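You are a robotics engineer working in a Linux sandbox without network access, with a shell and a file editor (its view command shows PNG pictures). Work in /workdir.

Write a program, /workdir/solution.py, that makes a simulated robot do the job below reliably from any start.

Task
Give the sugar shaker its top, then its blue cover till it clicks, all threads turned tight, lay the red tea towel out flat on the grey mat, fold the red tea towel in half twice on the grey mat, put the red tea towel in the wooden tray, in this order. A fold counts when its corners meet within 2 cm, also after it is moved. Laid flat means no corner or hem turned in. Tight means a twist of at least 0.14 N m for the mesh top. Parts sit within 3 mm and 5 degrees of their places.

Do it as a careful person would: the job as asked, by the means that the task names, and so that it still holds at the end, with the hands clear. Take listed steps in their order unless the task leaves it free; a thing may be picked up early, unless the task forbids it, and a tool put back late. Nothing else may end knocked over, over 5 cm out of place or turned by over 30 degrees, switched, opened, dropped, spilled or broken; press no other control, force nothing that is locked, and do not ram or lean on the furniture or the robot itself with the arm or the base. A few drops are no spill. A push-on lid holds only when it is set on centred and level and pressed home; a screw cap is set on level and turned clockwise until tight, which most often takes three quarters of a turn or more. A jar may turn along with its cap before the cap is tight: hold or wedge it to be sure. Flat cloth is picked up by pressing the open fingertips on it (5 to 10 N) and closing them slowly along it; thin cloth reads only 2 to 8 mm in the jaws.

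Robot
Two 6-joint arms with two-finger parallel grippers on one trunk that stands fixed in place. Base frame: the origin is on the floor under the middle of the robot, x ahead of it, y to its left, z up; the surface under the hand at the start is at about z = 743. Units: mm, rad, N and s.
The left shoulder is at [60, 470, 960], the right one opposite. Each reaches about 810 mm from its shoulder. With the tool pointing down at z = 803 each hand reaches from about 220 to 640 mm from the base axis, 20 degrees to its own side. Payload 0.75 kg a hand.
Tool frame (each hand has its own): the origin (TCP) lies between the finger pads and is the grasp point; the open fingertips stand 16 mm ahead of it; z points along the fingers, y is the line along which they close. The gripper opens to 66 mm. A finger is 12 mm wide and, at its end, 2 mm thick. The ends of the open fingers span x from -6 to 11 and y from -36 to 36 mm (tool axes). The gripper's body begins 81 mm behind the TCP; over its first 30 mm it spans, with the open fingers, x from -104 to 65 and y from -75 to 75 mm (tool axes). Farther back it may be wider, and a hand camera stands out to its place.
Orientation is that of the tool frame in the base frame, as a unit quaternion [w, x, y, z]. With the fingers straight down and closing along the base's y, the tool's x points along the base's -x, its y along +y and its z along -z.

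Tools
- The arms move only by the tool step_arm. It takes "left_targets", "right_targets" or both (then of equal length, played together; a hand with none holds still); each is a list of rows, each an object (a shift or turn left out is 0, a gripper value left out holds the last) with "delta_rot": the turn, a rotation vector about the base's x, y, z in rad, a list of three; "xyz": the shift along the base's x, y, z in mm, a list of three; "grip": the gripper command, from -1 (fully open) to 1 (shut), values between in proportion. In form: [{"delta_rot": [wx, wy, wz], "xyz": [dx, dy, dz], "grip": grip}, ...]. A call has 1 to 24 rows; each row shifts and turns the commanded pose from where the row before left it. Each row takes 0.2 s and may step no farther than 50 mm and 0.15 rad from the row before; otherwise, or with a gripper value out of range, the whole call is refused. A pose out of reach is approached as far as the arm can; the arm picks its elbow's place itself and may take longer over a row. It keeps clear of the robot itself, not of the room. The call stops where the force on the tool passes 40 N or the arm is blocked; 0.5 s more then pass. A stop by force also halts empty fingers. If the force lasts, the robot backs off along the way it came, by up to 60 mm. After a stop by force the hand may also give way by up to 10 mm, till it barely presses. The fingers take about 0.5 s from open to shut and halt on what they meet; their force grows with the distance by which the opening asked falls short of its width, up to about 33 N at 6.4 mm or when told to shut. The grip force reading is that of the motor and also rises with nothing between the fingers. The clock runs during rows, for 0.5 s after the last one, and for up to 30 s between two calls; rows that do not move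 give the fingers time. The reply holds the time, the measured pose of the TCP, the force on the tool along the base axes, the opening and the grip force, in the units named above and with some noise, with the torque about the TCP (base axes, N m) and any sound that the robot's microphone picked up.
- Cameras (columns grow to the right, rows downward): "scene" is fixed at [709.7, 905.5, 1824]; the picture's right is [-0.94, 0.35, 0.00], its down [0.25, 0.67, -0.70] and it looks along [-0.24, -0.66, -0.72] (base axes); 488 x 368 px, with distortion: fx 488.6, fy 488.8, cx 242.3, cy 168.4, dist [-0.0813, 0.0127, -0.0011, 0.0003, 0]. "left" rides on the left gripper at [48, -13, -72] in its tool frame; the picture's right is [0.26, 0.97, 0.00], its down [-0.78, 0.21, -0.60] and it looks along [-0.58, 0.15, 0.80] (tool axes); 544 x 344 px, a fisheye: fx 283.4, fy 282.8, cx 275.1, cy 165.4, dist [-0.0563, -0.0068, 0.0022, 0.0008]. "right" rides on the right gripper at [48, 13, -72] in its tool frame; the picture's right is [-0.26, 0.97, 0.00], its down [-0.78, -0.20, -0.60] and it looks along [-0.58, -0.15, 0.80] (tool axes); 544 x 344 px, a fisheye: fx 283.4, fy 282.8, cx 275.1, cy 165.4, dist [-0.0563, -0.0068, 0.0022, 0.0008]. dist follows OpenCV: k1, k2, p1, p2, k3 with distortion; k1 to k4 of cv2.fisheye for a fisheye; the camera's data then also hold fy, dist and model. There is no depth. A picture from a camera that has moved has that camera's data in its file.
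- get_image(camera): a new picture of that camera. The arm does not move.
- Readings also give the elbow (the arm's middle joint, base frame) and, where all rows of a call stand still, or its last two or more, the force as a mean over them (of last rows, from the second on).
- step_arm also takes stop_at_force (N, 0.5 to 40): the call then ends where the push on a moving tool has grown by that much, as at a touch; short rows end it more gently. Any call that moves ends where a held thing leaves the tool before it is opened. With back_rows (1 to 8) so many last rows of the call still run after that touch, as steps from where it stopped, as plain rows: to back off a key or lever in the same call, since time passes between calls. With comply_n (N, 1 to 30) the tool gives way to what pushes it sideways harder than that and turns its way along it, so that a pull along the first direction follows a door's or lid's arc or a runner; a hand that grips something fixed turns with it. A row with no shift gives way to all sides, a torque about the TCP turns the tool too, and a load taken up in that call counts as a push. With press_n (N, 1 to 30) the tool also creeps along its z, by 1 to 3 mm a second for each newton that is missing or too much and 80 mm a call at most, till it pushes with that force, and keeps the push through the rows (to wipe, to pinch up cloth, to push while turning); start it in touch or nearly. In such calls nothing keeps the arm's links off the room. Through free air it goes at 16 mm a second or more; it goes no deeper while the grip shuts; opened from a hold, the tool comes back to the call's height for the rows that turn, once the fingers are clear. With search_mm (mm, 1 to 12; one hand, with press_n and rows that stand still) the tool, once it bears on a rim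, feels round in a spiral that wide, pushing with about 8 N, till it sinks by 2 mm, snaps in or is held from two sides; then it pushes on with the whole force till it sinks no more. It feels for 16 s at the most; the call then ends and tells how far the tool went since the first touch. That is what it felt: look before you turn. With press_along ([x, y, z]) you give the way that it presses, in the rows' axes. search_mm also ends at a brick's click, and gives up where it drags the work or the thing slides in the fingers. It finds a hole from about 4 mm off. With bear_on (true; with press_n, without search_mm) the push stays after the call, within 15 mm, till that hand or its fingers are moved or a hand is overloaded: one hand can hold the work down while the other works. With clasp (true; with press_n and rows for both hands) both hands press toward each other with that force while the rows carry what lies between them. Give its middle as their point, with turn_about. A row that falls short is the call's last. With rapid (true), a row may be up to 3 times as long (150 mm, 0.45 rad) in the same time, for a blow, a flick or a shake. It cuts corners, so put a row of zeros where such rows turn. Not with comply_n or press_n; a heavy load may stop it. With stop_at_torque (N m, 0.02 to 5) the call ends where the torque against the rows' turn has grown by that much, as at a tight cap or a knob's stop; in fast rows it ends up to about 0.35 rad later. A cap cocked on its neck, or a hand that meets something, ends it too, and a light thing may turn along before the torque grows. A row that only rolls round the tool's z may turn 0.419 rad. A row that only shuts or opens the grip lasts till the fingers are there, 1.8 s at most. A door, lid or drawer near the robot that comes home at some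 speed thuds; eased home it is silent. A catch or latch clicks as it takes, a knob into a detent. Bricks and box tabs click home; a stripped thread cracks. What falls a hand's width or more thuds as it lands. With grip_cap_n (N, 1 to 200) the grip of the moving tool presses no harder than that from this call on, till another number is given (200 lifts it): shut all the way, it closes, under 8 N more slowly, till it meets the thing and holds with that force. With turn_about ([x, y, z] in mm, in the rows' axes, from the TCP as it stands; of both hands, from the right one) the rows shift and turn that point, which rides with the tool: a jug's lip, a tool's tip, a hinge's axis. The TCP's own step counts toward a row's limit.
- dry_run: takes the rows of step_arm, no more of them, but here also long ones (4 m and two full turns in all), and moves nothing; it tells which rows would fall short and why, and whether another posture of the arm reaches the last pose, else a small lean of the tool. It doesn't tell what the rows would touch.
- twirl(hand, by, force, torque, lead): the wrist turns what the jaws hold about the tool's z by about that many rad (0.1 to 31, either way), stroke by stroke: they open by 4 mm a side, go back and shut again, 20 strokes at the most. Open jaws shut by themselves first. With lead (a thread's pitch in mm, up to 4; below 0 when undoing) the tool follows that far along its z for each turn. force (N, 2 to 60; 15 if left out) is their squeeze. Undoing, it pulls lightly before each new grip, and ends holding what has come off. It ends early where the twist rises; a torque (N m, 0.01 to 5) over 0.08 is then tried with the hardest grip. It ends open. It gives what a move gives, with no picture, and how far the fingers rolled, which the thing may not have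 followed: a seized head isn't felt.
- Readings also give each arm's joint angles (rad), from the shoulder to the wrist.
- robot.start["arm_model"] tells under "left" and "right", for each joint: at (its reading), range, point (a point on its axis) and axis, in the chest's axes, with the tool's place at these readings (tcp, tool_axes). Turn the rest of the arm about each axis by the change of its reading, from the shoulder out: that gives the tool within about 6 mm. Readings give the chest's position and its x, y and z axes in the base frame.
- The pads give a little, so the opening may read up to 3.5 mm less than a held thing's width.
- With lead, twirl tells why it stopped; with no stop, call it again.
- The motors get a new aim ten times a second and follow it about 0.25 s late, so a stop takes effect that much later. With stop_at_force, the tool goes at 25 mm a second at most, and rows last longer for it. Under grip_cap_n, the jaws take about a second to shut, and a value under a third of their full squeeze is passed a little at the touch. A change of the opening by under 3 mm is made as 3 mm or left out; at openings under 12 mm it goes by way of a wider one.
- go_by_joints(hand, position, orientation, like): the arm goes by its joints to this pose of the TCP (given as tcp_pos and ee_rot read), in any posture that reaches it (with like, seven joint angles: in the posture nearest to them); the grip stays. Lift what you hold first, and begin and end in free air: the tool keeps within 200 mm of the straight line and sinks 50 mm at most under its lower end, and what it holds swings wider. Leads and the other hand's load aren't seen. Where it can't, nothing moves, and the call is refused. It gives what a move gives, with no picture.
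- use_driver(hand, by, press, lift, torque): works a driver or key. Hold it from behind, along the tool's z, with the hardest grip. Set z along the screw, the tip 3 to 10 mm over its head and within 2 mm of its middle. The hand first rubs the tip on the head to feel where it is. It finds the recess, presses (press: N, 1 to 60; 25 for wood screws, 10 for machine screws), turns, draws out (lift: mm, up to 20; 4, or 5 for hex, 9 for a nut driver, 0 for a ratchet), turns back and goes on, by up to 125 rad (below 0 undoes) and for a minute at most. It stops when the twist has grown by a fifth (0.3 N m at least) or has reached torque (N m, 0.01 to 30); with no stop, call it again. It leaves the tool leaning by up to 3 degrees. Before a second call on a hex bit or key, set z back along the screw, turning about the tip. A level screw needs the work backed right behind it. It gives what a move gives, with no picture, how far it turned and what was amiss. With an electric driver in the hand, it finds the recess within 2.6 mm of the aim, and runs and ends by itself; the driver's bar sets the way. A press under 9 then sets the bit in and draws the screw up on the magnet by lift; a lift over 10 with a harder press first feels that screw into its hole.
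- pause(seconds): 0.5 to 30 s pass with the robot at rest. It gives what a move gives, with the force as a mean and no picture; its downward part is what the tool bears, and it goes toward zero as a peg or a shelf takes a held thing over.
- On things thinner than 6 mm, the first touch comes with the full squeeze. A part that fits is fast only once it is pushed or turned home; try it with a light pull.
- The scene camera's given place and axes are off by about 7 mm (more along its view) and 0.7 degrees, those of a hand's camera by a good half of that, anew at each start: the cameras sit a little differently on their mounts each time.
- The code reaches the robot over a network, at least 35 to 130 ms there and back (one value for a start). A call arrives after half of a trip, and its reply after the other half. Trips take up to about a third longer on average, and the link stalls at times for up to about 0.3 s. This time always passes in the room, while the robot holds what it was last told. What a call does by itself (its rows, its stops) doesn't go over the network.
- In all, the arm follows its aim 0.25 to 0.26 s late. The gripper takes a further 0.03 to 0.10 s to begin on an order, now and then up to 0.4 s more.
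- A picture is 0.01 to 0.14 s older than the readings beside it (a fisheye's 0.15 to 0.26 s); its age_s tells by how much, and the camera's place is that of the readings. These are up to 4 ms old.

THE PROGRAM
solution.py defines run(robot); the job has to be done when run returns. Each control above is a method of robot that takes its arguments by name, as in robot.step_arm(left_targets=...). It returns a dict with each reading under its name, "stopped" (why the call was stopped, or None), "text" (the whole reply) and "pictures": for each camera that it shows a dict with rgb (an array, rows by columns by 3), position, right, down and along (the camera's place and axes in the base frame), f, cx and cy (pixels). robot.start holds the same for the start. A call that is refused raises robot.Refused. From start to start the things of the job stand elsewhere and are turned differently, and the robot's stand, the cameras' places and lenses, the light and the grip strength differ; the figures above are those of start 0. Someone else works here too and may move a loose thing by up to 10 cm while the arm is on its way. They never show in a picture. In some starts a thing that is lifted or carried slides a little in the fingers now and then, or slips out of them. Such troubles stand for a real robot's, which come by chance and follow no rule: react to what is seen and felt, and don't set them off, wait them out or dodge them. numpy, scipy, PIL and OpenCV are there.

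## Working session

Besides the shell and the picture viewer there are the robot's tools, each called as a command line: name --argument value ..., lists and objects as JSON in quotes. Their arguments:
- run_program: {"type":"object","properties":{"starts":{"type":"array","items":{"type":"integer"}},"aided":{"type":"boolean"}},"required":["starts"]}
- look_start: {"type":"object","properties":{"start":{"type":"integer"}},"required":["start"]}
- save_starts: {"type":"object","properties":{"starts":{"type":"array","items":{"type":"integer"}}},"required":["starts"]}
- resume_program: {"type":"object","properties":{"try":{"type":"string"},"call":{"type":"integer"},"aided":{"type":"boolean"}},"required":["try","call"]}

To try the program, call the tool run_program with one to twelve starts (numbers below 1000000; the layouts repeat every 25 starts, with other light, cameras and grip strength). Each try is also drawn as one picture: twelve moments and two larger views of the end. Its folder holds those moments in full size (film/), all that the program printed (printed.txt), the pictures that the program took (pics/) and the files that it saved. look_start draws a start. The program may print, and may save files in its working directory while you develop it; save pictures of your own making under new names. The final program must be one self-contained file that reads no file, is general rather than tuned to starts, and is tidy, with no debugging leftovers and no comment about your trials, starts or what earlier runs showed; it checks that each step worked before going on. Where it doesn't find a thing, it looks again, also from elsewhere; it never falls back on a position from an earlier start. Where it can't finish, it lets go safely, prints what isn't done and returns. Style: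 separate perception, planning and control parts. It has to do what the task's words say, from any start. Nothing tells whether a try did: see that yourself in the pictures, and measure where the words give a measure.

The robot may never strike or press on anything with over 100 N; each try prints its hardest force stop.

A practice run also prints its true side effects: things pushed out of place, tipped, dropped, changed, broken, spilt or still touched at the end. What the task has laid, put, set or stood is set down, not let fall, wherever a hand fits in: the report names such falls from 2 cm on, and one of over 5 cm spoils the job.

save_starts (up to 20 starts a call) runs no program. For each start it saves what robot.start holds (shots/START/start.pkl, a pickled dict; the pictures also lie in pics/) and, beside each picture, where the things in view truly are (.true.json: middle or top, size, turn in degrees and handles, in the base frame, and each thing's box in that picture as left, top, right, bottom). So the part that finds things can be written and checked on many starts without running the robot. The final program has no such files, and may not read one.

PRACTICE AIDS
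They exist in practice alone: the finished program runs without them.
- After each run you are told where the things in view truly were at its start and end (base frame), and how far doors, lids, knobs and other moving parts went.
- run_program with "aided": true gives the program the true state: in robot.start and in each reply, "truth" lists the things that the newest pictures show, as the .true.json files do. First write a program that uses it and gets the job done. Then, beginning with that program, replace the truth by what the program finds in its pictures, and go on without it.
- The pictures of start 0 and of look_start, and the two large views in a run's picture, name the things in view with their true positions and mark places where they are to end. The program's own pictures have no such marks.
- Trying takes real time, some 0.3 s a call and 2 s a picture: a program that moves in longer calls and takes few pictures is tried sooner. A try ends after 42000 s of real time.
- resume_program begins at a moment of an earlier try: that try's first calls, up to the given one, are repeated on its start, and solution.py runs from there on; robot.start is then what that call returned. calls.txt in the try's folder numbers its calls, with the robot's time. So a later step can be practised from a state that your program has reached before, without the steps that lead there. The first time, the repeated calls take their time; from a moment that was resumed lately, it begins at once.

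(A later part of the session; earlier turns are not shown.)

```bash
cd /workdir && cat src/74_fold.py src/90_run.py
```

```text
# ======================================================================================
# Planning: folding the towel and putting it away
# ======================================================================================

PACKET_SIZE = np.array([136.0, 203.0])
HEM_INSET = 13.0
CREASE_DEPTH = 22.0
SWING_LEAN = 0.5
WIDEST_STACK = 15.5
HIGHEST_LUMP = 9.0

# The first fold, as legs of places ahead of the towel's middle, heights, and tilts of the left and the right hand; the hems
# come down at a flat angle, so that they trail.
DRAPE = (((10, 165, 0, 0), (135, 155, 0.45, 0.3)),
         ((122, 129, 0.4, 0.25), (60, 110, 0.15, 0), (5, 82, 0, 0), (-35, 50, 0.2, 0), (-80, 18, 0.4, 0)))
DRAPE_END = (-100, 8, 0.4, 0)

# The second fold, as legs of angles round the crease's middle (degrees), heights, and reaches beyond its half length.
SWING = (((-90, 60, -3), (-88, 135, -3), (-60, 140, -3), (-25, 130, -3)),
         ((10, 105, -3), (45, 72, 2), (65, 55, 6), (77, 45, 10), (88.5, 32, 14)))
SWING_END = (88.6, 10, 16)

# The way of the packet's folded corner in the tray's frame, as legs of places and courses (degrees); the packet trails
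# behind it and so turns along the tray.
SLED = (((-65, 150, 70, -98), (-68, -30, 70, -92)),
        ((-52, -97, 70, -80), (0, -113, 62, -62), (43, -93, 48, -46), (64, -68, 25, -38)))
SLED_END = (75, -56, 8, -34)


def tilted(azimuth, tilt, lean=0.0):
    """A tool's axes that close across the azimuth, lean toward it and are tilted to its left."""
    return turn(tilt * level_direction(azimuth)) @ tool_pose(np.zeros(3), azimuth, lean)[:3, :3]


def gripping(arm, tip, azimuth, tilt=0.0, least_lean=0.0):
    """The tilted pose with the fingertips at a point that leans no more than the reach asks."""
    for lean in np.arange(least_lean, 1.2, 0.05):
        pose = tip_pose(tip, tilted(azimuth, tilt, lean))
        if arm.reaches(pose) and arm.reaches(shifted(pose, 20 * UP)):
            return pose
    raise Failure("the towel lies out of reach")


def release_crease(rig, hand, outward):
    arm = rig.arms[hand]
    rig.hold_still([hand], [grip_for(arm.opening + 12)])
    rig.move({hand: arm.leaned(arm.tip + 70 * UP + 25 * outward, arm.pose)}, speed=80.0)


def fold_lengthwise(rig, corners):
    """Lifts the flat towel by the middles of its short hems and lays it down doubled; the hands keep hold."""
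    place, poses = towel_place(rig), {}
    leans = {"left": 0.0, "right": SWING_LEAN}
    for hand, arm in rig.arms.items():
        far, near = corners[1, hand].tip, corners[-1, hand].tip
        azimuth = heading(far - near) - np.pi / 2
        middle = at_height((far + near) / 2, MAT_Z + 2) + SIDE[hand] * HEM_INSET * level_direction(azimuth)
        poses[hand] = gripping(arm, middle, azimuth, 0.0, leans[hand])
    rig.move({"right": [shifted(tool_pose(poses["right"][:3, 3], azimuth), 120 * UP) for azimuth in (0.0, -np.pi / 2)]})
    if not pinch(rig, poses, 46.0):
        raise Failure("the fingers closed without the towel")
    span = length(rig.arms["left"].tip - rig.arms["right"].tip)
    shift = np.clip(rig.calibration.mat[1] - 50, -135.0, -20.0) - place[1, 3]

    def station(x, height, *tilts):
        return {hand: gripping(rig.arms[hand], carry(place, [x, shift + SIDE[hand] * span / 2, height]),
                               heading(-place[:3, 1]), tilt, leans[hand]) for hand, tilt in zip(HANDS, tilts)}

    hanging_up, laying = ([station(*point) for point in leg] for leg in DRAPE)
    carry_cloth(rig, through(lifted(rig, HANDS, 58.0), *hanging_up), HANDS, speed=120.0, rest=3)
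    carry_cloth(rig, through(*laying), HANDS, speed=100.0)
    rig.settle(station(*DRAPE_END), speed=80.0, tolerance=3.0)


def pin_end(rig, pivot, radius):
    """Holds the strip's left end down by its hem, near its free corners; gives the strip's half length at them."""
    arm, (across, along) = rig.arms["left"], pivot[:3, :2].T
    expected = carry(pivot, [PACKET_SIZE[0] + 10, radius + HEM_INSET, 0.0])
    corner = ClothMap(look_down(rig, {arm.hand: expected - 30 * across}, 190.0)).corner(expected, -across - along)
    miss = (corner.tip - expected[:2]) @ pivot[:2, :2]
    if not -4.5 < miss[0] < 6 or abs(miss[1]) > 20:
        raise Failure("the first fold did not come out square")
    pose = gripping(arm, at_height(corner.tip, MAT_Z + 6) - 28 * across - 12 * along, heading(-along) - 0.4, 0.0, 0.7)
    rig.move({arm.hand: shifted(pose, 50 * UP)}, grip=SHUT)
    rig.settle({arm.hand: shifted(pose, 12 * UP)}, tolerance=2.0, speed=100.0)
    rig.move({arm.hand: pose}, speed=50.0)
    rig.hold_still([arm.hand], [None] * 3, press_n=4.0, press_along=DOWN, bear_on=True)
    return radius + miss[1] - 2


def fold_across(rig):
    """Swings the right end of the crease round the crease's middle onto its left end; gives the packet's frame."""
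    arm = rig.arms["right"]
    start, goal = (at_height(rig.arms[hand].tip, MAT_Z) for hand in ("right", "left"))
    pivot = frame((start + goal) / 2, turn((heading(goal - start) - np.pi / 2) * UP))
    pivot = shifted(pivot, -CREASE_DEPTH * pivot[:3, 0])
    radius = length(goal - start) / 2
    release_crease(rig, "left", -pivot[:3, 0])
    radii = [radius, pin_end(rig, pivot, radius)]

    def station(angle, height, beyond):
        azimuth = heading(pivot[:3, 0]) + np.radians(angle)
        side, reach = np.clip(-(angle + 40) / 45, -1, 1), np.interp(angle, (0, 75), radii) + beyond
        tip = (pivot[:3, 3] + np.sqrt(reach ** 2 - height ** 2) * level_direction(azimuth)
               + side * CREASE_DEPTH * level_direction(azimuth + np.pi / 2) + height * UP)
        return {arm.hand: gripping(arm, tip, azimuth, -0.4 * np.clip(angle / 60, 0, 1), SWING_LEAN)}

    for leg in SWING:
        carry_cloth(rig, through(*[station(*point) for point in leg]), [arm.hand], speed=110.0)
    pin = rig.arms["left"].pose
    rig.move({"left": [shifted(pin, up * UP + left * LEFT) for up, left in ((5, 0), (15, 15), (50, 70))]}, speed=100.0)
    rig.settle(station(*SWING_END), tolerance=2.0, speed=50.0)
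    release_crease(rig, arm.hand, -pivot[:3, 0])
    retire(rig, ["left"])
    return pivot @ frame([*PACKET_SIZE / 2, 0.0])


def inspect_packet(rig, place, phase, highest_lump=HIGHEST_LUMP):
    """The twice folded towel's corners, from the folded one to the stack of the free ones at the frame's far left."""
    whole = survey(rig, place, {"right": (0, 60)}, {"right": (0, -60)})
    corners = sorted(whole.corners().values(), key=lambda corner: corner.tip @ place[:2, :2] @ PACKET_SIZE)
    tips, stack = np.array([corner.tip for corner in corners]), corners[-1]
    if np.any(np.abs(np.sort(length(tips[:3] - stack.tip)) - [*PACKET_SIZE, length(PACKET_SIZE)]) > [30, 30, 55]):
        raise Failure("the folded towel does not lie square")
    z = place[2, 3] + 7
    cloth = ClothMap(look_down(rig, {nearest_hand(rig, stack.tip): stack.tip + 28 * stack.inward}, 170.0, 0.0, 0.1), z)
    free = stacked_tips(cloth, cloth.corner(stack.tip, stack.inward), z + 2, phase)
    if length(free[:, None] - free).max() > WIDEST_STACK:
        raise Failure("the folded towel's corners do not meet")
    if lump_height(whole.cameras + cloth.cameras, tips, place[2, 3]) > highest_lump:
        raise Failure("the folded towel bulges as over a corner that is turned in")
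    retire(rig, ["left"])
    return tips


def find_tray(rig, hint=None):
    """The tray's frame, from close by."""
    hand = "right"
    tray = spot_tray([rig.look("scene")], 5.0) if hint is None else hint
    targets = [] if tray is None else [tray[:3, 3]]
    for target in targets + [np.array([x, -450.0, TABLE_Z]) for x in (420.0, 600.0)]:
        for _ in range(3):
            tray = spot_tray(look_twice(rig, hand, target, 330.0), 3.0)
            if tray is None:
                break
            if length((tray[:3, 3] - target)[:2]) < 45:
                return tray
            target = tray[:3, 3]
    raise Failure("the wooden tray was not found")


def shovel_corner(rig, arm, tip, inward):
    """Pushes one finger under a folded corner and clamps all its layers on that finger."""
    hand, shares = arm.hand, np.linspace(0, 1, 11)
    openings, poses = 44.0 - 40.0 * shares, []
    for share, opening in zip(shares, openings):
        pose = gripping(arm, at_height(tip, MAT_Z + 1) + (37 * share - 5) * inward, heading(inward) - np.pi / 2, 0.2 + 0.3 * share ** 2)
        poses.append(shifted(pose, opening / 2 * pose[:3, 1]))
    rig.move({hand: shifted(poses[0], 50 * UP)}, grip=grip_for(openings[0]))
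    rig.settle({hand: shifted(poses[0], 14 * UP)}, tolerance=2.0, speed=120.0)
    rig.move({hand: poses[0]}, speed=60.0)
    rig.hold_still([hand], [None] * 3, press_n=6.0, press_along=DOWN)
    rows = [{"xyz": (after - before)[:3, 3].tolist(), "delta_rot": turn_vector(after[:3, :3] @ before[:3, :3].T).tolist(),
             "grip": grip_for(opening)} for before, after, opening in zip(poses, poses[1:], openings[1:])]
    press_through(rig, {hand: rows + [{"xyz": [0.0, 0.0, 0.0], "grip": SHUT}] * 2}, 6.0)
    rig.hold_still([hand], [None, None])


def put_in_tray(rig, tips):
    """Takes the packet by its folded corner and draws it over the tray's rim; gives the tray's frame."""
    arm, tray = rig.arms["right"], find_tray(rig)
    shovel_corner(rig, arm, tips[0], level_direction(heading(tips[-1] - tips[0])))
    if not holds_cloth(arm):
        raise Failure("the fingers did not get the corner of the folded towel")

    def station(x, y, height, course):
        return {arm.hand: arm.leaned(carry(tray, [x, y, height]), tilted(heading(tray[:3, 0]) + np.radians(course + 90), 0.5))}

    carry_cloth(rig, {arm.hand: shifted(arm.pose, 40 * UP - 20 * LEFT)}, [arm.hand], speed=110.0)
    for leg in SLED:
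        carry_cloth(rig, through(*[station(*point) for point in leg]), [arm.hand], speed=110.0)
    rig.settle(station(*SLED_END), tolerance=3.0, speed=50.0)
    outward = tray[:3, :3] @ level_direction(np.radians(SLED_END[3]))
    rig.move({arm.hand: shifted(arm.pose, 8 * UP + 4 * outward)}, speed=15.0, grip=grip_for(36.0), rest=1)
    rig.move({arm.hand: [arm.leaned(arm.tip + shift, arm.pose) for shift in (8 * UP + 12 * outward, 80 * UP + 25 * outward)]},
             speed=80.0)
    return tray


def check_tray(rig, tray, phase):
    """Looks whether the packet lies square and within the tray's rim."""
    tray = find_tray(rig, tray)
    tips = inspect_packet(rig, tray @ frame(np.zeros(3), turn(np.pi / 2 * UP)), phase, 2 * HIGHEST_LUMP)
    tips = (tips - tray[:2, 3]) @ tray[:2, :2]
    if np.any(np.abs(tips) > TRAY_SIZE / 2 + 18) or length(tips.mean(0)) > 58:
        raise Failure("the folded towel does not lie within the tray")


def fold_and_store(rig):
    cloth = spread_towel(rig)
    corners = cloth.corners()
    phase = plaid_phase(cloth, corners[-1, "right"], MAT_Z + 2)[0]
    fold_lengthwise(rig, corners)
    tips = inspect_packet(rig, fold_across(rig), phase)
    check_tray(rig, put_in_tray(rig, tips), phase)


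# ======================================================================================
# The job
# ======================================================================================

def run(robot):
    rig = Rig(robot)
    steps = [("get ready", lambda: persist(rig, lambda count: calibrate(rig), 2)),
             ("give the sugar shaker its top and its cover", lambda: assemble_shaker(rig)),
             ("lay out and fold the red tea towel and put it in the tray",
              lambda: persist(rig, lambda count: fold_and_store(rig), 12, put_towel_down))]
    try:
        while steps:
            steps[0][1]()
            del steps[0]
        retire(rig, HANDS)
    except Failure as failure:
        print("Stopped:", failure)
    for name, _ in steps:
        print("Not done:", name)
```

```bash
cd /workdir && cat src/20_cloth_vision.py src/50_control.py
```

```text
# ======================================================================================
# Perception: the towel
# ======================================================================================

def redness(camera):
    """How far each pixel's hue lies toward the towel's red; about 0 for the table, the mat and the wood."""
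    red, green, blue = np.log(cv2.GaussianBlur(camera.rgb, (0, 0), 0.7) + 10.0).transpose(2, 0, 1)
    hue = red + blue - 2 * green
    plain = (np.abs(hue) < 0.09) & (green > np.log(80.0))
    hue = hue - (np.median(hue[plain]) if plain.any() else 0.0)
    return np.where((red > green + 0.05) & (red > np.log(45.0)), hue, 0.0).astype(np.float32)


Corner = collections.namedtuple("Corner", "tip inward bluntness")


class ClothMap:
    """The towel's footprint; nearer cameras count far more."""

    STEP = 1.5

    def __init__(self, cameras, z=MAT_Z + 2):
        self.cameras, self.grid = cameras, Grid(TABLE_AREA, self.STEP)
        points = np.dstack([self.grid.xy, np.full(self.grid.xy.shape[:2], z)])
        votes = np.zeros(points.shape[:2])
        for camera in cameras:
            pixels, nearness = camera.project(points), (200 / length(points - camera.position)) ** 6
            valid, hue = camera.sees(pixels), sample(redness(camera), pixels)
            red = cv2.morphologyEx((hue > 0.1).astype(np.uint8), cv2.MORPH_OPEN, disc(1)) & valid
            cloth = cv2.morphologyEx(red, cv2.MORPH_CLOSE, disc(20))
            votes += cv2.erode(valid.astype(np.uint8), disc(3)) * nearness * (2.0 * cloth - 1)
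        contours = cv2.findContours((votes > 0).astype(np.uint8), cv2.RETR_EXTERNAL, cv2.CHAIN_APPROX_NONE)[0]
        if not contours:
            raise Failure("the red towel is not in sight")
        contour = max(contours, key=cv2.contourArea)
        self.mask = cv2.drawContours(np.zeros(votes.shape, np.uint8), [contour], 0, 1, -1)
        beside_bare = cv2.dilate((votes < 0).astype(np.uint8), disc(2))[contour[:, 0, 1], contour[:, 0, 0]] > 0
        self.outline = self.grid.place(contour[beside_bare, 0])
        self.share = self.mask.sum() * self.STEP ** 2 / TOWEL_SIZE.prod()
        self.depths = cv2.distanceTransform(self.mask, cv2.DIST_L2, 5) * self.STEP

    @property
    def centre(self):
        return self.grid.xy[self.mask > 0].mean(0)

    def depth(self, points):
        """How far inside the footprint these points lie."""
        return sample(self.depths, self.grid.cell(points))

    def dent(self, place, size):
        """How far the outline reaches into a rectangle at the most."""
        inside = np.abs((self.outline - place[:2, 3]) @ place[:2, :2])
        return np.min(size / 2 - inside, axis=1).max()

    def corner(self, near, inward, within=70.0):
        """The outline's tip near a point, the direction that halves it, and how much it lacks of a square corner."""
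        close = self.outline[length(self.outline - near[:2]) < within]
        if len(close) < 20:
            raise Failure("a corner of the towel is not where it was expected")
        inward = unit(inward[:2])
        for _ in range(3):
            reach = close @ inward
            tip = close[reach < reach.min() + 2].mean(0)
            offsets = self.outline - tip
            ring, side = np.abs(length(offsets) - 50) < 25, offsets @ [-inward[1], inward[0]]
            hems = [offsets[ring & (sign * side > 0)].astype(np.float32) for sign in (1, -1)]
            if min(map(len, hems)) < 10:
                break
            lines = np.array([cv2.fitLine(hem, cv2.DIST_HUBER, 0, 0.01, 0.01).reshape(2, 2) for hem in hems])
            inward = unit(np.sign(np.sum(lines[:, 0] * lines[:, 1], 1)) @ lines[:, 0] + 0.01 * inward)
        reach = close @ inward
        return Corner(tip, inward, np.ptp(close[reach < reach.min() + 6] @ [-inward[1], inward[0]]) / 2 - 6)

    def corners(self):
        """The four corners, by end (1 is far from the robot, -1 near) and by the hand on whose side they lie."""
        box = cv2.boxPoints(cv2.minAreaRect(self.grid.xy[self.mask > 0].astype(np.float32)))
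        corners = {}
        for end, hand in itertools.product((1, -1), HANDS):
            index = np.argmax((box - box.mean(0)) @ [end / np.ptp(box[:, 0]), SIDE[hand] / np.ptp(box[:, 1])])
            sides = unit(box[[index - 1, index - 3]] - box[index])
            nearest = self.outline[np.argmin(length(self.outline - box[index]))]
            corners[end, hand] = self.corner(nearest, sides.sum(0), 70.0)
        return corners


def fit_rectangle(corners, size):
    """The frame of the rectangle of this size that fits four corners best, and how far one lies off its place at the most."""
    tips = np.array([at_height(corner.tip, MAT_Z) for corner in corners.values()])
    ideal = np.array([[end * size[0] / 2, SIDE[hand] * size[1] / 2, 0.0] for end, hand in corners])
    place = frame(tips.mean(0), turn(np.arctan2(np.cross(ideal, tips)[:, 2].sum(), np.sum(ideal * tips)) * UP))
    return place, length(carry(place, ideal) - tips).max()


def side_lengths(corners):
    """Of four corners: the lengths of the two sides that lead away from the robot, and of the two others."""
    return (np.array([length(corners[1, hand].tip - corners[-1, hand].tip) for hand in HANDS]),
            np.array([length(corners[end, "left"].tip - corners[end, "right"].tip) for end in (1, -1)]))


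def stripes_along(camera, start, end, inward):
    """The share of the pattern's contrast, in a band inside a hem, that stays the same along that hem."""
    shade, best = np.log(camera.rgb[..., 1] + 10), 0.0
    for slant in np.linspace(-12, 12, 7):
        line = np.linspace(start - slant * inward, end + slant * inward, 60)
        band = line[:, None] + np.arange(8.0, 66.0, 2.0)[:, None] * inward
        pixels = camera.project(np.dstack([band, np.full(band.shape[:2], MAT_Z + 5)]))
        values, valid = sample(shade, pixels), camera.sees(pixels)
        if valid.mean() > 0.5:
            values = (values - values[valid].mean()) * valid
            best = max(best, np.var(values.mean(0)) / (np.var(values) + 1e-9) / valid.mean())
    return best


def plaid_phase(cloth, corner, z):
    """How far a crossing of the plaid's stripes lies from a corner's tip along both hems, and the stripes' directions."""
    camera = min(cloth.cameras, key=lambda camera: length(camera.position[:2] - corner.tip))
    depths, fits = np.mgrid[14.0:92.0, 14.0:92.0].reshape(2, -1).T, []
    angles = 2 * np.pi * depths / PLAID_PERIOD
    waves = np.c_[np.sin(angles), np.cos(angles), np.ones(len(depths))]
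    for twist in np.radians(np.arange(-16, 17, 2)):
        axes = turn((heading(corner.inward) - np.pi / 4 + twist) * UP)[:, :2].T
        pixels = camera.project(at_height(corner.tip, z) + depths[None] @ axes)
        red, green, _ = np.log(sample(camera.rgb, pixels)[0] + 10).T
        weights = camera.sees(pixels)[0] * np.exp(-(length(depths - 42) / 42) ** 2)
        terms = np.linalg.lstsq(waves * weights[:, None], (green - red) * weights, rcond=None)[0]
        misfit = length((waves @ terms - green + red) * weights) / (length(weights) + 1e-9)
        fits.append((misfit, np.arctan2(terms[:2], terms[2:4]) * PLAID_PERIOD / (2 * np.pi), axes[:, :2]))
    return min(fits, key=lambda fit: fit[0])[1:]


def stacked_tips(cloth, stack, z, top_phase):
    """The corners that show in a stack from above: the uppermost by its plaid, and those that stick out under it."""
    phase, axes = plaid_phase(cloth, stack, z)
    close = cloth.outline[length(cloth.outline - stack.tip) < 50]
    return np.array([stack.tip + ((phase - top_phase + 11) % PLAID_PERIOD - 11) @ axes]
                    + [close[np.argmin(close @ level_direction(heading(stack.inward) + side)[:2])] for side in (-0.4, 0, 0.4)])


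def relief(cameras, points):
    """How high the plaid lies over a raster of points: where its pictures from several places agree best."""
    def blurred(values, width):
        return cv2.GaussianBlur(values.astype(np.float32), (0, 0), width)

    shades = [blurred(np.log((camera.rgb[..., 0] + 10) / (camera.rgb[..., 1] + 10)), 0.7) for camera in cameras]
    heights, scores = np.arange(-6.0, 32.0), []
    for height in heights:
        views = []
        for camera, shade in zip(cameras, shades):
            pixels = camera.project(points + height * UP)
            values, valid = sample(shade, pixels), camera.sees(pixels)
            views.append(((values - blurred(values * valid, 3) / (blurred(valid, 3) + 1e-3)) * valid, valid))
        sums = np.sum([(blurred(one * two, 5), np.sqrt(blurred(one ** 2 * in_two, 5) * blurred(two ** 2 * in_one, 5)))
                       for (one, in_one), (two, in_two) in itertools.combinations(views, 2)], axis=0)
        scores.append((sums[0] / (sums[1] + 1e-4)).ravel())
    return heights[0] + peak_offsets(np.transpose(scores))[0].reshape(points.shape[:2])


def lump_height(cameras, tips, z):
    """How far a packet bulges near the last of its four tips, as it does over a corner that is turned in."""
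    hems = unit(sorted(tips[1:3] - tips[3], key=length))
    points = at_height(tips[3], z) + np.mgrid[0:120:1.5, 0:120:1.5].transpose(1, 2, 0) @ np.pad(hems, ((0, 0), (0, 1)))
    heights = relief(cameras, points)[4:, 4:]
    return heights[:66, :46].max() - np.percentile(heights, 25)


def lowest_tip(camera, grip):
    """A guess at the lowest point of the towel that hangs from the grip and its width just above, or None."""
    step, across = 1.5, unit(np.cross(grip - camera.position, UP))
    drop, side = np.meshgrid(np.arange(0.0, grip[2] - MAT_Z, step), np.arange(-180.0, 180.0, step), indexing="ij")
    points = grip + side[..., None] * across - drop[..., None] * UP
    pixels = camera.project(points)
    valid = camera.sees(pixels)
    red = cv2.morphologyEx((valid & (sample(redness(camera), pixels) > 0.1)).astype(np.uint8), cv2.MORPH_OPEN,
                           np.ones((3, 1), np.uint8))
    _, labels, stats, _ = cv2.connectedComponentsWithStats(cv2.morphologyEx(red, cv2.MORPH_CLOSE, disc(5)))
    towel = (labels > 0) & (stats[labels, cv2.CC_STAT_AREA] > 400)
    if not towel.any():
        return None
    rows, columns = np.nonzero(towel)
    row, column = rows.max(), int(np.median(columns[rows >= rows.max() - 1]))
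    if row + 5 > len(valid) or not valid[row:row + 5, max(column - 4, 0):column + 5].all():
        return None
    _, parts = cv2.connectedComponents(towel[max(row - 17, 0):row + 1].astype(np.uint8))
    own = parts[-1][towel[row]][0]
    return points[row, column], step * np.sum(parts[0] == own)


def meeting_point(eyes, guesses):
    """The point nearest to the lines of sight from the eyes through the guesses, as low as the lowest line passes."""
    eyes, guesses = np.array(eyes), np.array(guesses)
    rays, distances = unit(guesses - eyes), length(guesses - eyes)
    weights = (np.eye(3) - 0.999 * rays[:, :, None] * rays[:, None]) / distances[:, None, None] ** 2
    point = np.linalg.solve(weights.sum(0), np.einsum("nij,nj->i", weights, guesses))
    return at_height(point, np.min(eyes[:, 2] + rays[:, 2] * length(point - eyes)))


def sheet_heading(headings, widths):
    """The heading of an upright sheet that looks this wide along these headings."""
    candidates = np.radians(np.arange(0.0, 180.0, 3.0))
    shown = np.abs(np.sin(np.array(headings) - candidates[:, None]))
    return candidates[np.argmax(shown @ widths / length(shown))]


# ======================================================================================
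# Perception: the tray
# ======================================================================================

def spot_tray(cameras, step):
    """The frame of the middle of the tray's floor, with x along its length, or None."""
    grid = Grid(TABLE_AREA, step)
    votes = np.zeros(grid.xy.shape[:2])
    for camera in cameras:
        colours, valid = grid.view(camera, TRAY_RIM_Z)
        red, green, blue = np.log((colours + 5) / table_white(camera)).transpose(2, 0, 1)
        wood = (green - blue > 0.15) & (red - green > 0.05) & (red - green < 1.5 * (green - blue)) & (red > -1.5)
        red_cloth = ((red + blue - 2 * green > 0.2) & (red - green > 0.3)).astype(np.uint8)
        covered = cv2.morphologyEx(cv2.morphologyEx(red_cloth, cv2.MORPH_OPEN, disc(1)), cv2.MORPH_CLOSE, disc(13 / step))
        votes += valid * np.where(covered, 0.3, 2.0 * wood - 1)
    votes = np.clip(votes, -1, 1)
    x, y, angle, score = best_rectangle(grid, votes, -votes, TRAY_SIZE, 15.0, np.radians(np.arange(-44, 45, 2)))
    return frame([x, y, TRAY_FLOOR_Z], turn(angle * UP)) if score > 0.4 else None

# ======================================================================================
# Control
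# ======================================================================================

OPEN, SHUT = -1.0, 1.0
FULL_OPENING = 66.0
ROW_TIME = 0.2
PRESS_LEAD = 10.0


def grip_for(opening):
    return float(np.clip(1 - 2 * opening / FULL_OPENING, OPEN, SHUT))


def read_pose(reply, hand):
    w, x, y, z = reply[hand + "_ee_rot"]
    return frame(reply[hand + "_tcp_pos"], Rotation.from_quat([x, y, z, w]).as_matrix())


class Arm:
    """One arm: its true pose, and commands that make up for its joints' friction and sag."""

    def __init__(self, hand, calibration):
        self.hand, self.calibration, self.chain = hand, calibration, calibration.chains[hand]
        self.lead = np.zeros(6)
        self.joints = None
        self.hold = None

    def read(self, reply):
        self.joints = np.array(reply[self.hand + "_joint angles"])[Chain.JOINTS]
        self.reading = read_pose(reply, self.hand)
        self.opening = reply[self.hand + "_grip_width"]
        self.squeeze = reply[self.hand + "_grasp_force"]
        self.moment = np.array(reply[self.hand + "_moment"])

    @property
    def pose(self):
        return self.calibration.correction(self.hand, self.joints) @ self.reading

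    @property
    def position(self):
        return self.pose[:3, 3]

    @property
    def tip(self):
        return carry(self.pose, TIP)

    def balls(self):
        """Centres and radii of balls that together enclose the arm."""
        joints = self.chain.links(self.joints + self.calibration.offsets[self.hand])[2]
        links = np.vstack([np.linspace(joints[1], joints[2], 7), np.linspace(joints[2], joints[4], 7)])
        return (np.vstack([links, carry(self.pose, HAND_BALLS[:, :3])]),
                np.r_[np.full(7, 65.0), np.full(7, 50.0), HAND_BALLS[:, 3]])

    def bearing(self, point):
        """The direction from this arm's shoulder to a point."""
        return heading(np.asarray(point)[:2] - self.chain.shoulder[:2])

    def distance(self, point):
        return length(np.asarray(point)[:2] - self.chain.shoulder[:2])

    def joints_for(self, goal):
        """Joint angles for a pose in the usual posture, and the miss in mm."""
        waist = self.chain.home[0] + self.chain.axes[0, 2] * wrap(self.bearing(goal[:3, 3])
                                                                  - self.bearing(self.chain.points[4]))
        return self.chain.solve(goal, np.array([waist, 0.4, 1.5, 0.0, 1.1, 0.0]))

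    def reaches(self, goal):
        joints, miss = self.joints_for(goal)
        return miss < 0.5 and joints[1] < 1.14 and joints[2] > 0.6 and abs(joints[5]) < 2.9

    def leaned(self, tip, axes):
        """The pose with the fingertips at a point, leaned outward from these axes as far as the reach asks."""
        hinge = np.cross(level_direction(self.bearing(tip)), UP)
        for lean in np.arange(0.0, 1.7, 0.05):
            pose = tip_pose(tip, turn(hinge * lean) @ axes[:3, :3])
            if self.reaches(pose):
                return pose
        raise Failure(f"a place is out of the {self.hand} arm's reach")

    def friction_and_sag(self, joints):
        radius = self.distance(self.chain.links(joints)[2][4])
        return (np.array([0.0025, 0.008 + 2.3e-5 * radius, 0.007, 0.0015, 0.003, 0.002]),
                np.array([0.0, 0.004 - 3.7e-5 * radius, -0.005, 0.0, 0.0, 0.0]))

    def rebase(self, push):
        """Notes that the robot has set its commanded pose this far beyond the measured one."""
        command = self.chain.solve(shifted(self.chain.pose(self.joints), push), self.joints)[0]
        self.lead = command - self.joints - self.friction_and_sag(self.joints)[1]

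    def rows(self, poses):
        """The shifts and turns, one for each pose, that take the tool through these true poses."""
        offsets = self.calibration.offsets[self.hand]
        joints, lead = self.joints, self.lead
        aim = self.chain.pose(joints + lead + self.friction_and_sag(joints)[1])
        steps = []
        for pose in poses:
            wanted = self.chain.solve(pose, joints + offsets)[0] - offsets
            friction, sag = self.friction_and_sag(wanted)
            lead = np.clip(lead + (wanted - joints) * np.maximum(friction / 0.002, 1.0), -friction, friction)
            command = self.chain.pose(wanted + lead + sag)
            steps.append(np.r_[command[:3, 3] - aim[:3, 3], turn_vector(command[:3, :3] @ aim[:3, :3].T)])
            joints, aim = wanted, command
        self.plan = (self.joints, joints, lead)
        return np.array(steps)

    def review(self):
        """Updates the joints' lead after the planned rows have run."""
        before, wanted, lead = self.plan
        friction = self.friction_and_sag(wanted)[0]
        moved = self.joints - before
        sliding = (np.abs(moved) > 0.004) & (moved * lead > 0)
        self.lead = np.where(sliding, np.sign(lead) * friction,
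                             np.clip(lead + wanted - self.joints, -friction, friction))


class Rig:
    """Both arms and the cameras, in true base coordinates."""

    def __init__(self, robot):
        self.robot, start = robot, robot.start
        chest = np.array(start["chest position"])
        chains = {hand: Chain(start["arm_model"][hand], chest) for hand in HANDS}
        seats = {hand: inverse(read_pose(start, hand)) @ Camera(start["pictures"][hand]).pose for hand in HANDS}
        self.calibration = Calibration(chains, seats)
        self.arms = {hand: Arm(hand, self.calibration) for hand in HANDS}
        self.steady = True
        self.clicked = False
        self.note(start)

    def call(self, control, **arguments):
        try:
            return getattr(self.robot, control)(**arguments)
        except self.robot.Refused as refusal:
            raise Failure(f"the robot refused a call: {refusal}") from refusal

    def note(self, reply):
        self.clicked |= any(line.startswith("heard") and ("snap" in line or "click" in line)
                            for line in reply.get("text", "").splitlines())
        for arm in self.arms.values():
            arm.read(reply)
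        return reply

    def pause(self, seconds=0.5):
        self.steady = True
        return self.note(self.call("pause", seconds=seconds))

    def shot(self, name):
        """An uncorrected picture with the joint angles that go with it."""
        if not self.steady:
            self.pause()
        camera = Camera(self.call("get_image", camera=name)["pictures"][name])
        if name == "scene":
            return name, camera, None
        camera.mask_fingers(camera.pose @ inverse(self.calibration.seat(name)), self.arms[name].opening)
        return name, camera, self.arms[name].joints

    def look(self, name, hide_arms=True):
        camera = self.calibration.corrected(*self.shot(name))
        for hand in HANDS:
            if hide_arms and hand != name:
                camera.mask_balls(*self.arms[hand].balls())
        return camera

    def send(self, rows, **options):
        """Plays rows (lists of dicts by hand) in as many calls as needed; ends at a stop."""
        count = len(next(iter(rows.values())))
        self.steady = False
        for first in range(0, count, 24):
            targets = {hand + "_targets": part[first:first + 24] for hand, part in rows.items()}
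            reply = self.note(self.call("step_arm", **targets, **options))
            if reply["stopped"]:
                break
        for arm in (self.arms[hand] for hand in rows):
            if reply["stopped"]:
                arm.rebase(np.zeros(3))
            elif "press_n" in options:
                arm.rebase(PRESS_LEAD * unit(options.get("press_along", arm.reading[:3, 2])))
        return reply

    def move(self, goals, speed=200.0, grip=None, rest=0, **options):
        """Moves hands in straight lines to a pose each, or through equally long lists of poses."""
        routes = {hand: [self.arms[hand].pose] + (goal if isinstance(goal, list) else [goal])
                  for hand, goal in goals.items()}
        poses = {hand: [] for hand in routes}
        for leg in range(1, len(next(iter(routes.values())))):
            gaps = np.array([pose_gap(route[leg - 1], route[leg]) for route in routes.values()]).max(0)
            count = max(1, int(np.ceil(max(gaps[0] / (speed * ROW_TIME), gaps[1] / min(0.13, speed / 600)) - 0.1)))
            for hand, route in routes.items():
                poses[hand] += [blend(route[leg - 1], route[leg], (k + 1) / count) for k in range(count)]
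        steps = {hand: self.arms[hand].rows(part) for hand, part in poses.items()}
        sizes = np.max([np.maximum(length(part[:, :3]) / 49.0, length(part[:, 3:]) / 0.147)
                        for part in steps.values()], axis=0)
        rows = {hand: [] for hand in steps}
        for hand, part in steps.items():
            for step, pieces in zip(part, np.maximum(np.ceil(sizes), 1).astype(int)):
                rows[hand] += [{"xyz": (step[:3] / pieces).tolist(), "delta_rot": (step[3:] / pieces).tolist()}] * pieces
            rows[hand] += [{"xyz": [0.0, 0.0, 0.0]}] * rest
            if grip is not None:
                rows[hand] = [dict(row, grip=grip) for row in rows[hand]]
        reply = self.send(rows, **options)
        for hand in routes:
            if not reply["stopped"] and "press_n" not in options:
                self.arms[hand].review()
        self.steady = rest >= 2 and not reply["stopped"]
        return reply

    def settle(self, goals, tolerance=1.5, speed=200.0, grip=None):
        """Moves hands to poses and corrects what is left of the way; gives the largest miss in mm."""
        for attempt in range(4):
            self.move(goals, speed=speed if attempt == 0 else 50.0, grip=grip, rest=2)
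            gaps = {hand: pose_gap(self.arms[hand].pose, goal[-1] if isinstance(goal, list) else goal)
                    for hand, goal in goals.items()}
            misses = {hand: max(gap[0], 100 * gap[1]) for hand, gap in gaps.items()}
            goals = {hand: goal[-1] if isinstance(goal, list) else goal
                     for hand, goal in goals.items() if misses[hand] > tolerance}
            if not goals:
                break
        return max(misses.values())

    def roll(self, hand, angle, step=0.4, **options):
        """Turns a tool about its own axis; positive is clockwise as the hand sees it."""
        count = max(1, int(np.ceil(abs(angle) / step)))
        row = {"delta_rot": (self.arms[hand].reading[:3, 2] * angle / count).tolist()}
        return self.send({hand: [row] * count}, **options)

    def untangle(self, hand, pose):
        """Takes an arm in free air to a pose by its joints, which restores the usual posture."""
        arm = self.arms[hand]
        x, y, z, w = Rotation.from_matrix(pose[:3, :3]).as_quat()
        like = np.insert(arm.joints_for(pose)[0], 2, 0.0)
        self.note(self.call("go_by_joints", hand=hand, position=pose[:3, 3].tolist(), orientation=[w, x, y, z],
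                            like=like.tolist()))
        self.steady = False
        arm.rebase(np.zeros(3))

    def hold_still(self, hands, grips, **options):
        """Rows without a shift, one for each grip value (None keeps the grip)."""
        rows = [{"xyz": [0.0, 0.0, 0.0]} if grip is None else {"grip": grip} for grip in grips]
        return self.send({hand: rows for hand in hands}, **options)
```

```bash
cd /workdir && cat src/60_setup.py; cat dev/harness.py dev/hooks.py dev/hooks2.py dev/x9.py dev/full.py dev/u1.py dev/build.sh
```

```text
# ======================================================================================
# Planning: getting ready
# ======================================================================================

TRAVEL_Z = 960.0


def rest_pose(hand):
    return tool_pose([340.0, SIDE[hand] * 600.0, 1020.0], SIDE[hand] * 0.3)


def viewing_pose(rig, hand, eye, target, azimuth):
    """The tool pose that puts its camera at the eye, aimed at the target, with the fingers toward the azimuth."""
    along = unit(np.asarray(target, float) - eye)
    right = unit(np.cross(level_direction(azimuth), along))
    camera = frame(eye, np.array([right, np.cross(along, right), along]).T)
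    return camera @ inverse(rig.calibration.seats[hand])


def facing(hand, tip, lean, inward=np.pi / 2):
    """A pose in which the hand points from its own side toward the other hand's."""
    return tip_pose(tip, tool_pose(np.zeros(3), -SIDE[hand] * inward, lean))


def nearest_hand(rig, point):
    return min(HANDS, key=lambda hand: rig.arms[hand].distance(point))


def overlooking(rig, hand, target, height, swing=0.0, ahead=0.3):
    """A pose for a picture of a place on the table; the camera aims past it by a share of its height."""
    arm = rig.arms[hand]
    azimuth = arm.bearing(target) + swing
    target = at_height(target, MAT_Z)
    for setback in (0.35, 0.6, 0.9, 1.3):
        eye = target + height * (UP - setback * level_direction(azimuth))
        pose = viewing_pose(rig, hand, eye, target + ahead * height * level_direction(azimuth), azimuth)
        if arm.reaches(pose):
            break
    return pose


def look_down(rig, targets, height, swing=0.0, ahead=0.3):
    """Pictures from above of one place for each hand; an arm whose wrist has flipped over is put right first."""
    retire(rig, [hand for hand in targets if abs(rig.arms[hand].joints[3]) > 2.3])
    rig.move({hand: overlooking(rig, hand, target, height, swing, ahead) for hand, target in targets.items()},
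             grip=OPEN, rest=3)
    return [rig.look(hand) for hand in targets]


def look_twice(rig, hand, target, height):
    """Two pictures of one place that make up for what the fingers hide."""
    return [look_down(rig, {hand: target}, height, swing, ahead)[0] for swing, ahead in ((-0.4, 0.1), (0.4, 0.4))]


def rise(rig, hands, z=TRAVEL_Z - 40):
    """Lifts hands to a height, drawing them back where the reach asks, and unwinds their wrists."""
    lifts = {}
    for hand in hands:
        arm = rig.arms[hand]
        lift = shifted(arm.pose, UP * max(z - arm.position[2], 0))
        while arm.chain.solve(lift, arm.joints)[1] > 0.5 and arm.distance(lift[:3, 3]) > 500:
            lift = shifted(lift, -15 * level_direction(arm.bearing(lift[:3, 3])))
        lifts[hand] = lift
    if any(pose_gap(lifts[hand], rig.arms[hand].pose)[0] > 5 for hand in hands):
        rig.move(lifts, speed=200.0)
    for hand in hands:
        if abs(rig.arms[hand].joints[5]) > 1.6 and abs(rig.arms[hand].joints[3]) < 0.8:
            rig.roll(hand, -rig.arms[hand].joints[5])


def retire(rig, hands):
    """Lifts hands and takes them out to their sides, in the usual posture."""
    hands = [hand for hand in hands if pose_gap(rig.arms[hand].pose, rest_pose(hand))[0] > 25]
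    if hands:
        rise(rig, hands)
        rig.move({hand: rest_pose(hand) for hand in hands}, speed=240.0)
    for hand in hands:
        if abs(rig.arms[hand].joints[3]) > 1.5 or pose_gap(rig.arms[hand].pose, rest_pose(hand))[1] > 0.3:
            rig.untangle(hand, rest_pose(hand))


def calibrate(rig):
    """Finds the mat and calibrates the arms and cameras on it."""
    calibration = rig.calibration
    retire(rig, HANDS)
    shots = [rig.shot("scene")]
    calibration.mat = find_mat([shots[0][1]])
    if calibration.mat is None:
        rig.move({hand: tool_pose([330.0, SIDE[hand] * 260.0, 1080.0], -SIDE[hand] * 1.1) for hand in HANDS}, rest=2)
        calibration.mat = find_mat([rig.shot(hand)[1] for hand in HANDS])
    if calibration.mat is None:
        raise Failure("the grey mat was not found")
    centre = at_height(calibration.mat, MAT_Z)
    stations = [(0, 330, 330, 0.0), (-170, 290, 250, 0.5), (-220, 170, 330, 0.0), (-150, 170, 210, -0.5),
                (-70, 210, 320, -0.6), (-40, 240, 200, 0.0), (20, 300, 250, 0.4)]
    for x, y, z, twist in stations:
        goals = {}
        for hand in HANDS:
            eye = centre + [x, SIDE[hand] * (y + 20), z]
            target = centre + [0.2 * x, 0.2 * SIDE[hand] * y, 0]
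            goals[hand] = viewing_pose(rig, hand, eye, target, heading(target - eye) + SIDE[hand] * twist)
        rig.move(goals, speed=240.0, rest=3)
        shots += [rig.shot(hand) for hand in HANDS]
    agreeing = np.array(calibration.fit(shots))
    if min(np.median(agreeing[1::2]), np.median(agreeing[2::2])) < 20:
        raise Failure("the hand cameras could not be calibrated on the mat")


# ---------------------------------------------------------------- development harness
import pickle, time, traceback, os, sys
np.set_printoptions(precision=1, suppress=True, linewidth=200)
LOOKS = []
LOGF = open('log.txt', 'w')
STATE = {'truth': None, 'calls': 0, 't': 0.0}
def print(*a): note('>> PRINT', *a)
def note(*a):
    LOGF.write(' '.join(map(str, (f"[{STATE['calls']} {STATE['t']:.0f}s]", *a))) + '\n'); LOGF.flush()
def thing(name):
    return [t for t in STATE['truth'] if t['name'] == name][0]
def brief():
    out = []
    for t in STATE['truth'] or []:
        if t['name'] == 'red tea towel':
            out.append(f"towel own {np.array(t['own_corners']).astype(int).tolist()} top {t['top_z']} open {t['lies_open']}")
        elif t['name'] in ('shaker can', 'mesh top', 'blue cover'):
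            out.append(f"{t['name'].split()[1]} {np.array(t['centre']).astype(int).tolist()} y{t['yaw']:.0f} t{t['tilt']}")
    return ' | '.join(out)
class Spy:
    def __init__(self, robot):
        self._r = robot; self.start = robot.start; self.Refused = robot.Refused
        STATE['truth'] = robot.start.get('truth')
    def __getattr__(self, name):
        f = getattr(self._r, name)
        def call(**kw):
            t0 = time.time()
            r = f(**kw)
            STATE['calls'] += 1; STATE['t'] = r.get('time_s', STATE['t'])
            if r.get('truth'):
                old = {t['name']: t for t in STATE['truth'] or []}; old.update({t['name']: t for t in r['truth']}); STATE['truth'] = list(old.values())
            if name != 'get_image':
                extra = [l for l in r['text'].split('\n') if not l.startswith(('time_s', 'left_', 'right_', 'chest', 'left joints', 'right joints'))]
                opts = {k: v for k, v in kw.items() if not k.endswith('targets')}
                hands = [h for h in HANDS if h + '_targets' in kw or kw.get('hand') == h or name == 'pause']
                note('   .', name, opts or '', [len(kw[k]) for k in kw if k.endswith('targets')], f'{time.time()-t0:.1f}s', *[f"{h[0]} p{r[h+'_tcp_pos']} F{r[h+'_wrist_force']} M{r[h+'_moment']} w{r[h+'_grip_width']} g{r[h+'_grasp_force']}" for h in hands if h+'_tcp_pos' in r], *extra, r['stopped'] and 'STOP:' + r['stopped'] or '')
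            return r
        return call
def caller():
    f = sys._getframe(2)
    while f.f_code.co_name.startswith('<') or f.f_code.co_name in ('look_down', 'look_twice', 'g'): f = f.f_back
    return f.f_code.co_name
_look = Rig.look
def _logged_look(self, name, **kw):
    c = _look(self, name, **kw)
    d = copy.copy(c).__dict__.copy(); d['rgb'] = cv2.imencode('.jpg', c.rgb.astype(np.uint8)[..., ::-1], [1, 96, cv2.IMWRITE_JPEG_SAMPLING_FACTOR, cv2.IMWRITE_JPEG_SAMPLING_FACTOR_444])[1]; d['clear'] = cv2.imencode('.png', (c.clear > 0.5).astype(np.uint8))[1]
    LOOKS.append(dict(name=name, cam=d, truth=STATE['truth'], call=STATE['calls'], tag=STATE.get('tag') or caller(), mat=self.calibration.mat.copy(),
                      poses={h: a.pose for h, a in self.arms.items()}, opening={h: a.opening for h, a in self.arms.items()}))
    note('look', len(LOOKS) - 1, name, LOOKS[-1]['tag'], brief())
    return c
Rig.look = _logged_look
def snap(rig, tag, *names):
    STATE['tag'] = tag
    out = [rig.look(n) for n in names]
    STATE['tag'] = ''
    return out
def save_cal(rig):
    c = rig.calibration
    pickle.dump(dict(start={k: v for k, v in rig.robot.start.items() if k != 'pictures'} | {'pictures': {k: dict(v) for k, v in rig.robot.start['pictures'].items()}},
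                     offsets=c.offsets, mounts=c.mounts, mat=c.mat), open('cal.pkl', 'wb'))
    note('cal', c.mat, c.offsets['left'] * 1000, c.offsets['right'] * 1000, c.mounts['left'][:3], c.mounts['right'][:3])
def resumed(robot, folder):
    d = pickle.load(open(f'/workdir/runs/{folder}/cal.pkl', 'rb'))
    robot.start = d['start']; rig = Rig(robot); c = rig.calibration
    c.offsets, c.mounts, c.mat = d['offsets'], d['mounts'], d['mat']
    r = rig.pause()
    for a in rig.arms.values():
        a.force = np.array(r[a.hand + '_wrist_force'])
        _, axes, points = a.chain.links(a.joints)
        a.lead = np.clip(-np.array([0.008, 0.0125, 0.009, 0, 0.02, 0]) * np.r_[np.cross(axes[:3], points[4] - points[:3]) @ a.force / 1000, axes[3:] @ a.moment], -0.025, 0.025)
    save_cal(rig)
    return rig
def run(robot):
    try:
        experiment(Spy(robot))
    except BaseException as e:
        note(traceback.format_exc()); sys.stdout.write('EXC ' + repr(e)[:200] + '\n')
    finally:
        pickle.dump(LOOKS, open('looks.pkl', 'wb'))
def variant():
    import re
    return int(re.search(r'start(\d+)', os.getcwd()).group(1))
RIG = []
def to_cal(points):
    m = thing('grey mat'); true = frame(m['top'], turn(np.radians(m['yaw'] + 90) * UP))
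    return carry(mat_frame(RIG[-1].calibration.mat) @ inverse(true), points)
_init = Rig.__init__
def _kept(self, robot): _init(self, robot); RIG.append(self)
Rig.__init__ = _kept
def corners():
    return to_cal(np.array(thing('red tea towel')['own_corners'], float))
def cs(): return corners().astype(int).tolist()
def hook(name, after=None):
    f = globals()[name]
    def g(*a, **k):
        try:
            r = f(*a, **k)
        except Failure as e:
            note('>> <', name, 'FAILED', e); raise
        note('>> <', name, after(r, *a) if after else '')
        return r
    globals()[name] = g
def grips(rig, look=True):
    if look and STATE['truth']: snap(rig, 'truth', 'scene')
    out = []
    for h, a in rig.arms.items():
        if a.opening < 30:
            d = length(corners() - a.tip) if STATE['truth'] else np.zeros(1)
            out.append(f"{h[0]}:w{a.opening} tip{a.tip.astype(int)} c{d.argmin()}@{d.min():.0f}")
    return ' '.join(out)
def run_number():
    import re
    return int(re.search(r'/(\d+)_[^/]*$', os.getcwd()).group(1))
def tell(rig, tag, *cams):
    snap(rig, tag, *(cams or ('scene',)))
    t = thing('red tea towel')
    note('>>', tag, cs(), 'top', t['top_z'], 'open', t['lies_open'], grips(rig, False))
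def named_corners():
    c = corners(); m = c.mean(0)
    return {(f, h): int(np.argmax((c - m)[:, 0] * (1 if f == 'far' else -1) + (c - m)[:, 1] * SIDE[h])) for f in ('far', 'near') for h in HANDS}
V = open('/workdir/dev/variant').read().split()
def spread4():
    c = corners(); return max(length(a - b) for a in c for b in c).round(1)
def pairs():
    c = corners(); return (c[0] - c[1]).round().tolist(), (c[3] - c[2]).round().tolist()
def sides():
    c = corners(); return length(c - np.roll(c, -1, 0)).round().astype(int).tolist()
def finger_pose(point, axes, opening):
    s = -np.sign(axes[2, 1]) or 1.0
    return frame(np.asarray(point, float) - axes[:3, :3] @ (TIP + [0, s * opening / 2, 0]), axes[:3, :3])
hook("pinch", lambda r, rig, poses, *a: f"{r} aim {[carry(p, TIP).astype(int) for p in poses.values()]} lean {[round(float(np.arccos(-p[2,2])),2) for p in poses.values()]} {grips(rig)}")
hook('catch_lowest_corner', lambda r, rig, *a: f"span {r:.0f} {grips(rig)}")
hook('stretch_diagonal')
hook('lay_by_hem', lambda r, rig, end: end)
def ctext(c): return [(k.tip.round().astype(int).tolist(), round(float(k.bluntness))) for k in c.values()]
def truth_line():
    if not STATE['truth']: return ''
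    t = thing('red tea towel'); return f"TRUE {cs()} {sides()} top {t['top_z']} open {t['lies_open']} spread {spread4()}"
_corners = ClothMap.corners
def _logged_corners(self):
    c = _corners(self)
    place, miss = fit_rectangle(c, TOWEL_SIZE)
    extra = f"miss {miss:.0f} dent {self.dent(place, TOWEL_SIZE):.0f}" if self.share > 0.7 else ''
    note('>> SURVEY', extra, [round(float(k.bluntness)) for k in c.values()], [x.round().tolist() for x in side_lengths(c)], truth_line()); return c
ClothMap.corners = _logged_corners
hook('flaps', lambda r, cam, *a: f"{ {h: round(float(v), 2) for h, v in r[1].items()} }")
hook('smooth_towel', lambda r, *a: 'FLAT' if r else 'gave up')
hook('fold_lengthwise', lambda r, rig, *a: (STATE['truth'] and snap(rig, 'strip', 'scene'), 'STRIP ' + truth_line())[1])
hook('pin_end', lambda r, rig, *a: (STATE['truth'] and snap(rig, 'pin', 'left'), str(rig.arms['left'].tip.round()) + truth_line())[1])
hook('shovel_corner', lambda r, rig, *a: (STATE['truth'] and snap(rig, 'shovel', 'right'), f"w{rig.arms['right'].opening} " + truth_line())[1])
hook('find_tray', lambda r, rig, *a: f"{r[:2, 3]} {np.degrees(heading(r[:3, 0])):.0f}" + (f" true {to_cal(np.array(thing('wooden tray')['centre'], float))[:2]} {thing('wooden tray')['yaw'] + 90:.0f}" if STATE['truth'] else ''))
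hook('check_tray', lambda *a: 'DONE')
hook('put_towel_down')
_note = Rig.note
def _limited(self, reply):
    if STATE['t'] > LIMIT: raise KeyboardInterrupt('time')
    return _note(self, reply)
Rig.note = _limited
hook('stacked_tips', lambda r, *a: f"GAP {length(r[:, None] - r).max():.0f} true {spread4() if STATE['truth'] else ''}")
LIMIT = 440
def experiment(robot):
    rig = Rig(robot); calibrate(rig); save_cal(rig)
    persist(rig, lambda count: fold_and_store(rig), 12, put_towel_down)
    retire(rig, HANDS)
LIMIT = 1500
_calibrate = calibrate
def calibrate(rig): _calibrate(rig); save_cal(rig)
for _n in ('move_part', 'screw_on_top', 'click_on_cover', 'assemble_shaker'): hook(_n)
hook('screwing_stroke', lambda r, rig, hand, seat: f"{r[1]} j5 {rig.arms[hand].joints[5]:.2f} M {rig.arms[hand].moment[2]}")
exec(open('/workdir/src/90_run.py').read().replace('def run(', 'def experiment('))
LIMIT = 9000
def see(rig, hand, near, inward, tag):
    STATE['tag'] = tag
    cloth = ClothMap(look_down(rig, {hand: near + 25 * inward}, 170.0, 0.0, 0.1)); STATE['tag'] = ''
    k = cloth.corner(near, inward, 90.0); c = corners(); i = int(np.argmin(length(c[:, :2] - k.tip)))
    note('>>', tag, 'tip', k.tip, 'b', round(float(k.bluntness)), 'own', i, c[i], 'rel', c[i, :2] - k.tip, 'depth', cloth.depth(c[i:i+1, :2]), sides())
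    return k
def drag(rig, hand, point, shift, force, count=10):
    arm = rig.arms[hand]
    pose = pinch_pose(arm, point, heading(shift))
    touch_down(rig, {hand: pose}, 0.0, force)
    snap(rig, 'down', hand); note('>> down', arm.tip, cs())
    slide_fingers(rig, {hand: at_height(shift, 0)}, 0.0, 0.0, force, count)
    snap(rig, 'slid', hand); note('>> slid', arm.tip, cs())
    rig.move(lifted(rig, [hand], 80.0), speed=120.0)
def experiment(robot):
    rig = resumed(robot, V[0]); hand = V[1]; end = int(V[2])
    snap(rig, 'start', 'scene')
    inward = unit([-end, -SIDE[hand]]); near = corners()[named_corners()['far' if end > 0 else 'near', hand]][:2]
    k = see(rig, hand, near, inward, 'before')
    for force in (3.0, 8.0):
        drag(rig, hand, k.tip + 8 * k.inward, 30 * k.inward, force)
        k = see(rig, hand, k.tip, inward, f'in{force}')
        drag(rig, hand, k.tip + 40 * k.inward, -30 * k.inward, 3.0)
        k = see(rig, hand, k.tip, inward, 'out')
#!/bin/bash
cd /workdir
if [ -z "$1" ]; then cat src/*.py > solution.py; else cat src/[0-8]*.py dev/harness.py $(for n in "$@"; do echo dev/$n.py; done) > solution.py; fi
python3 dev/names.py && date
```

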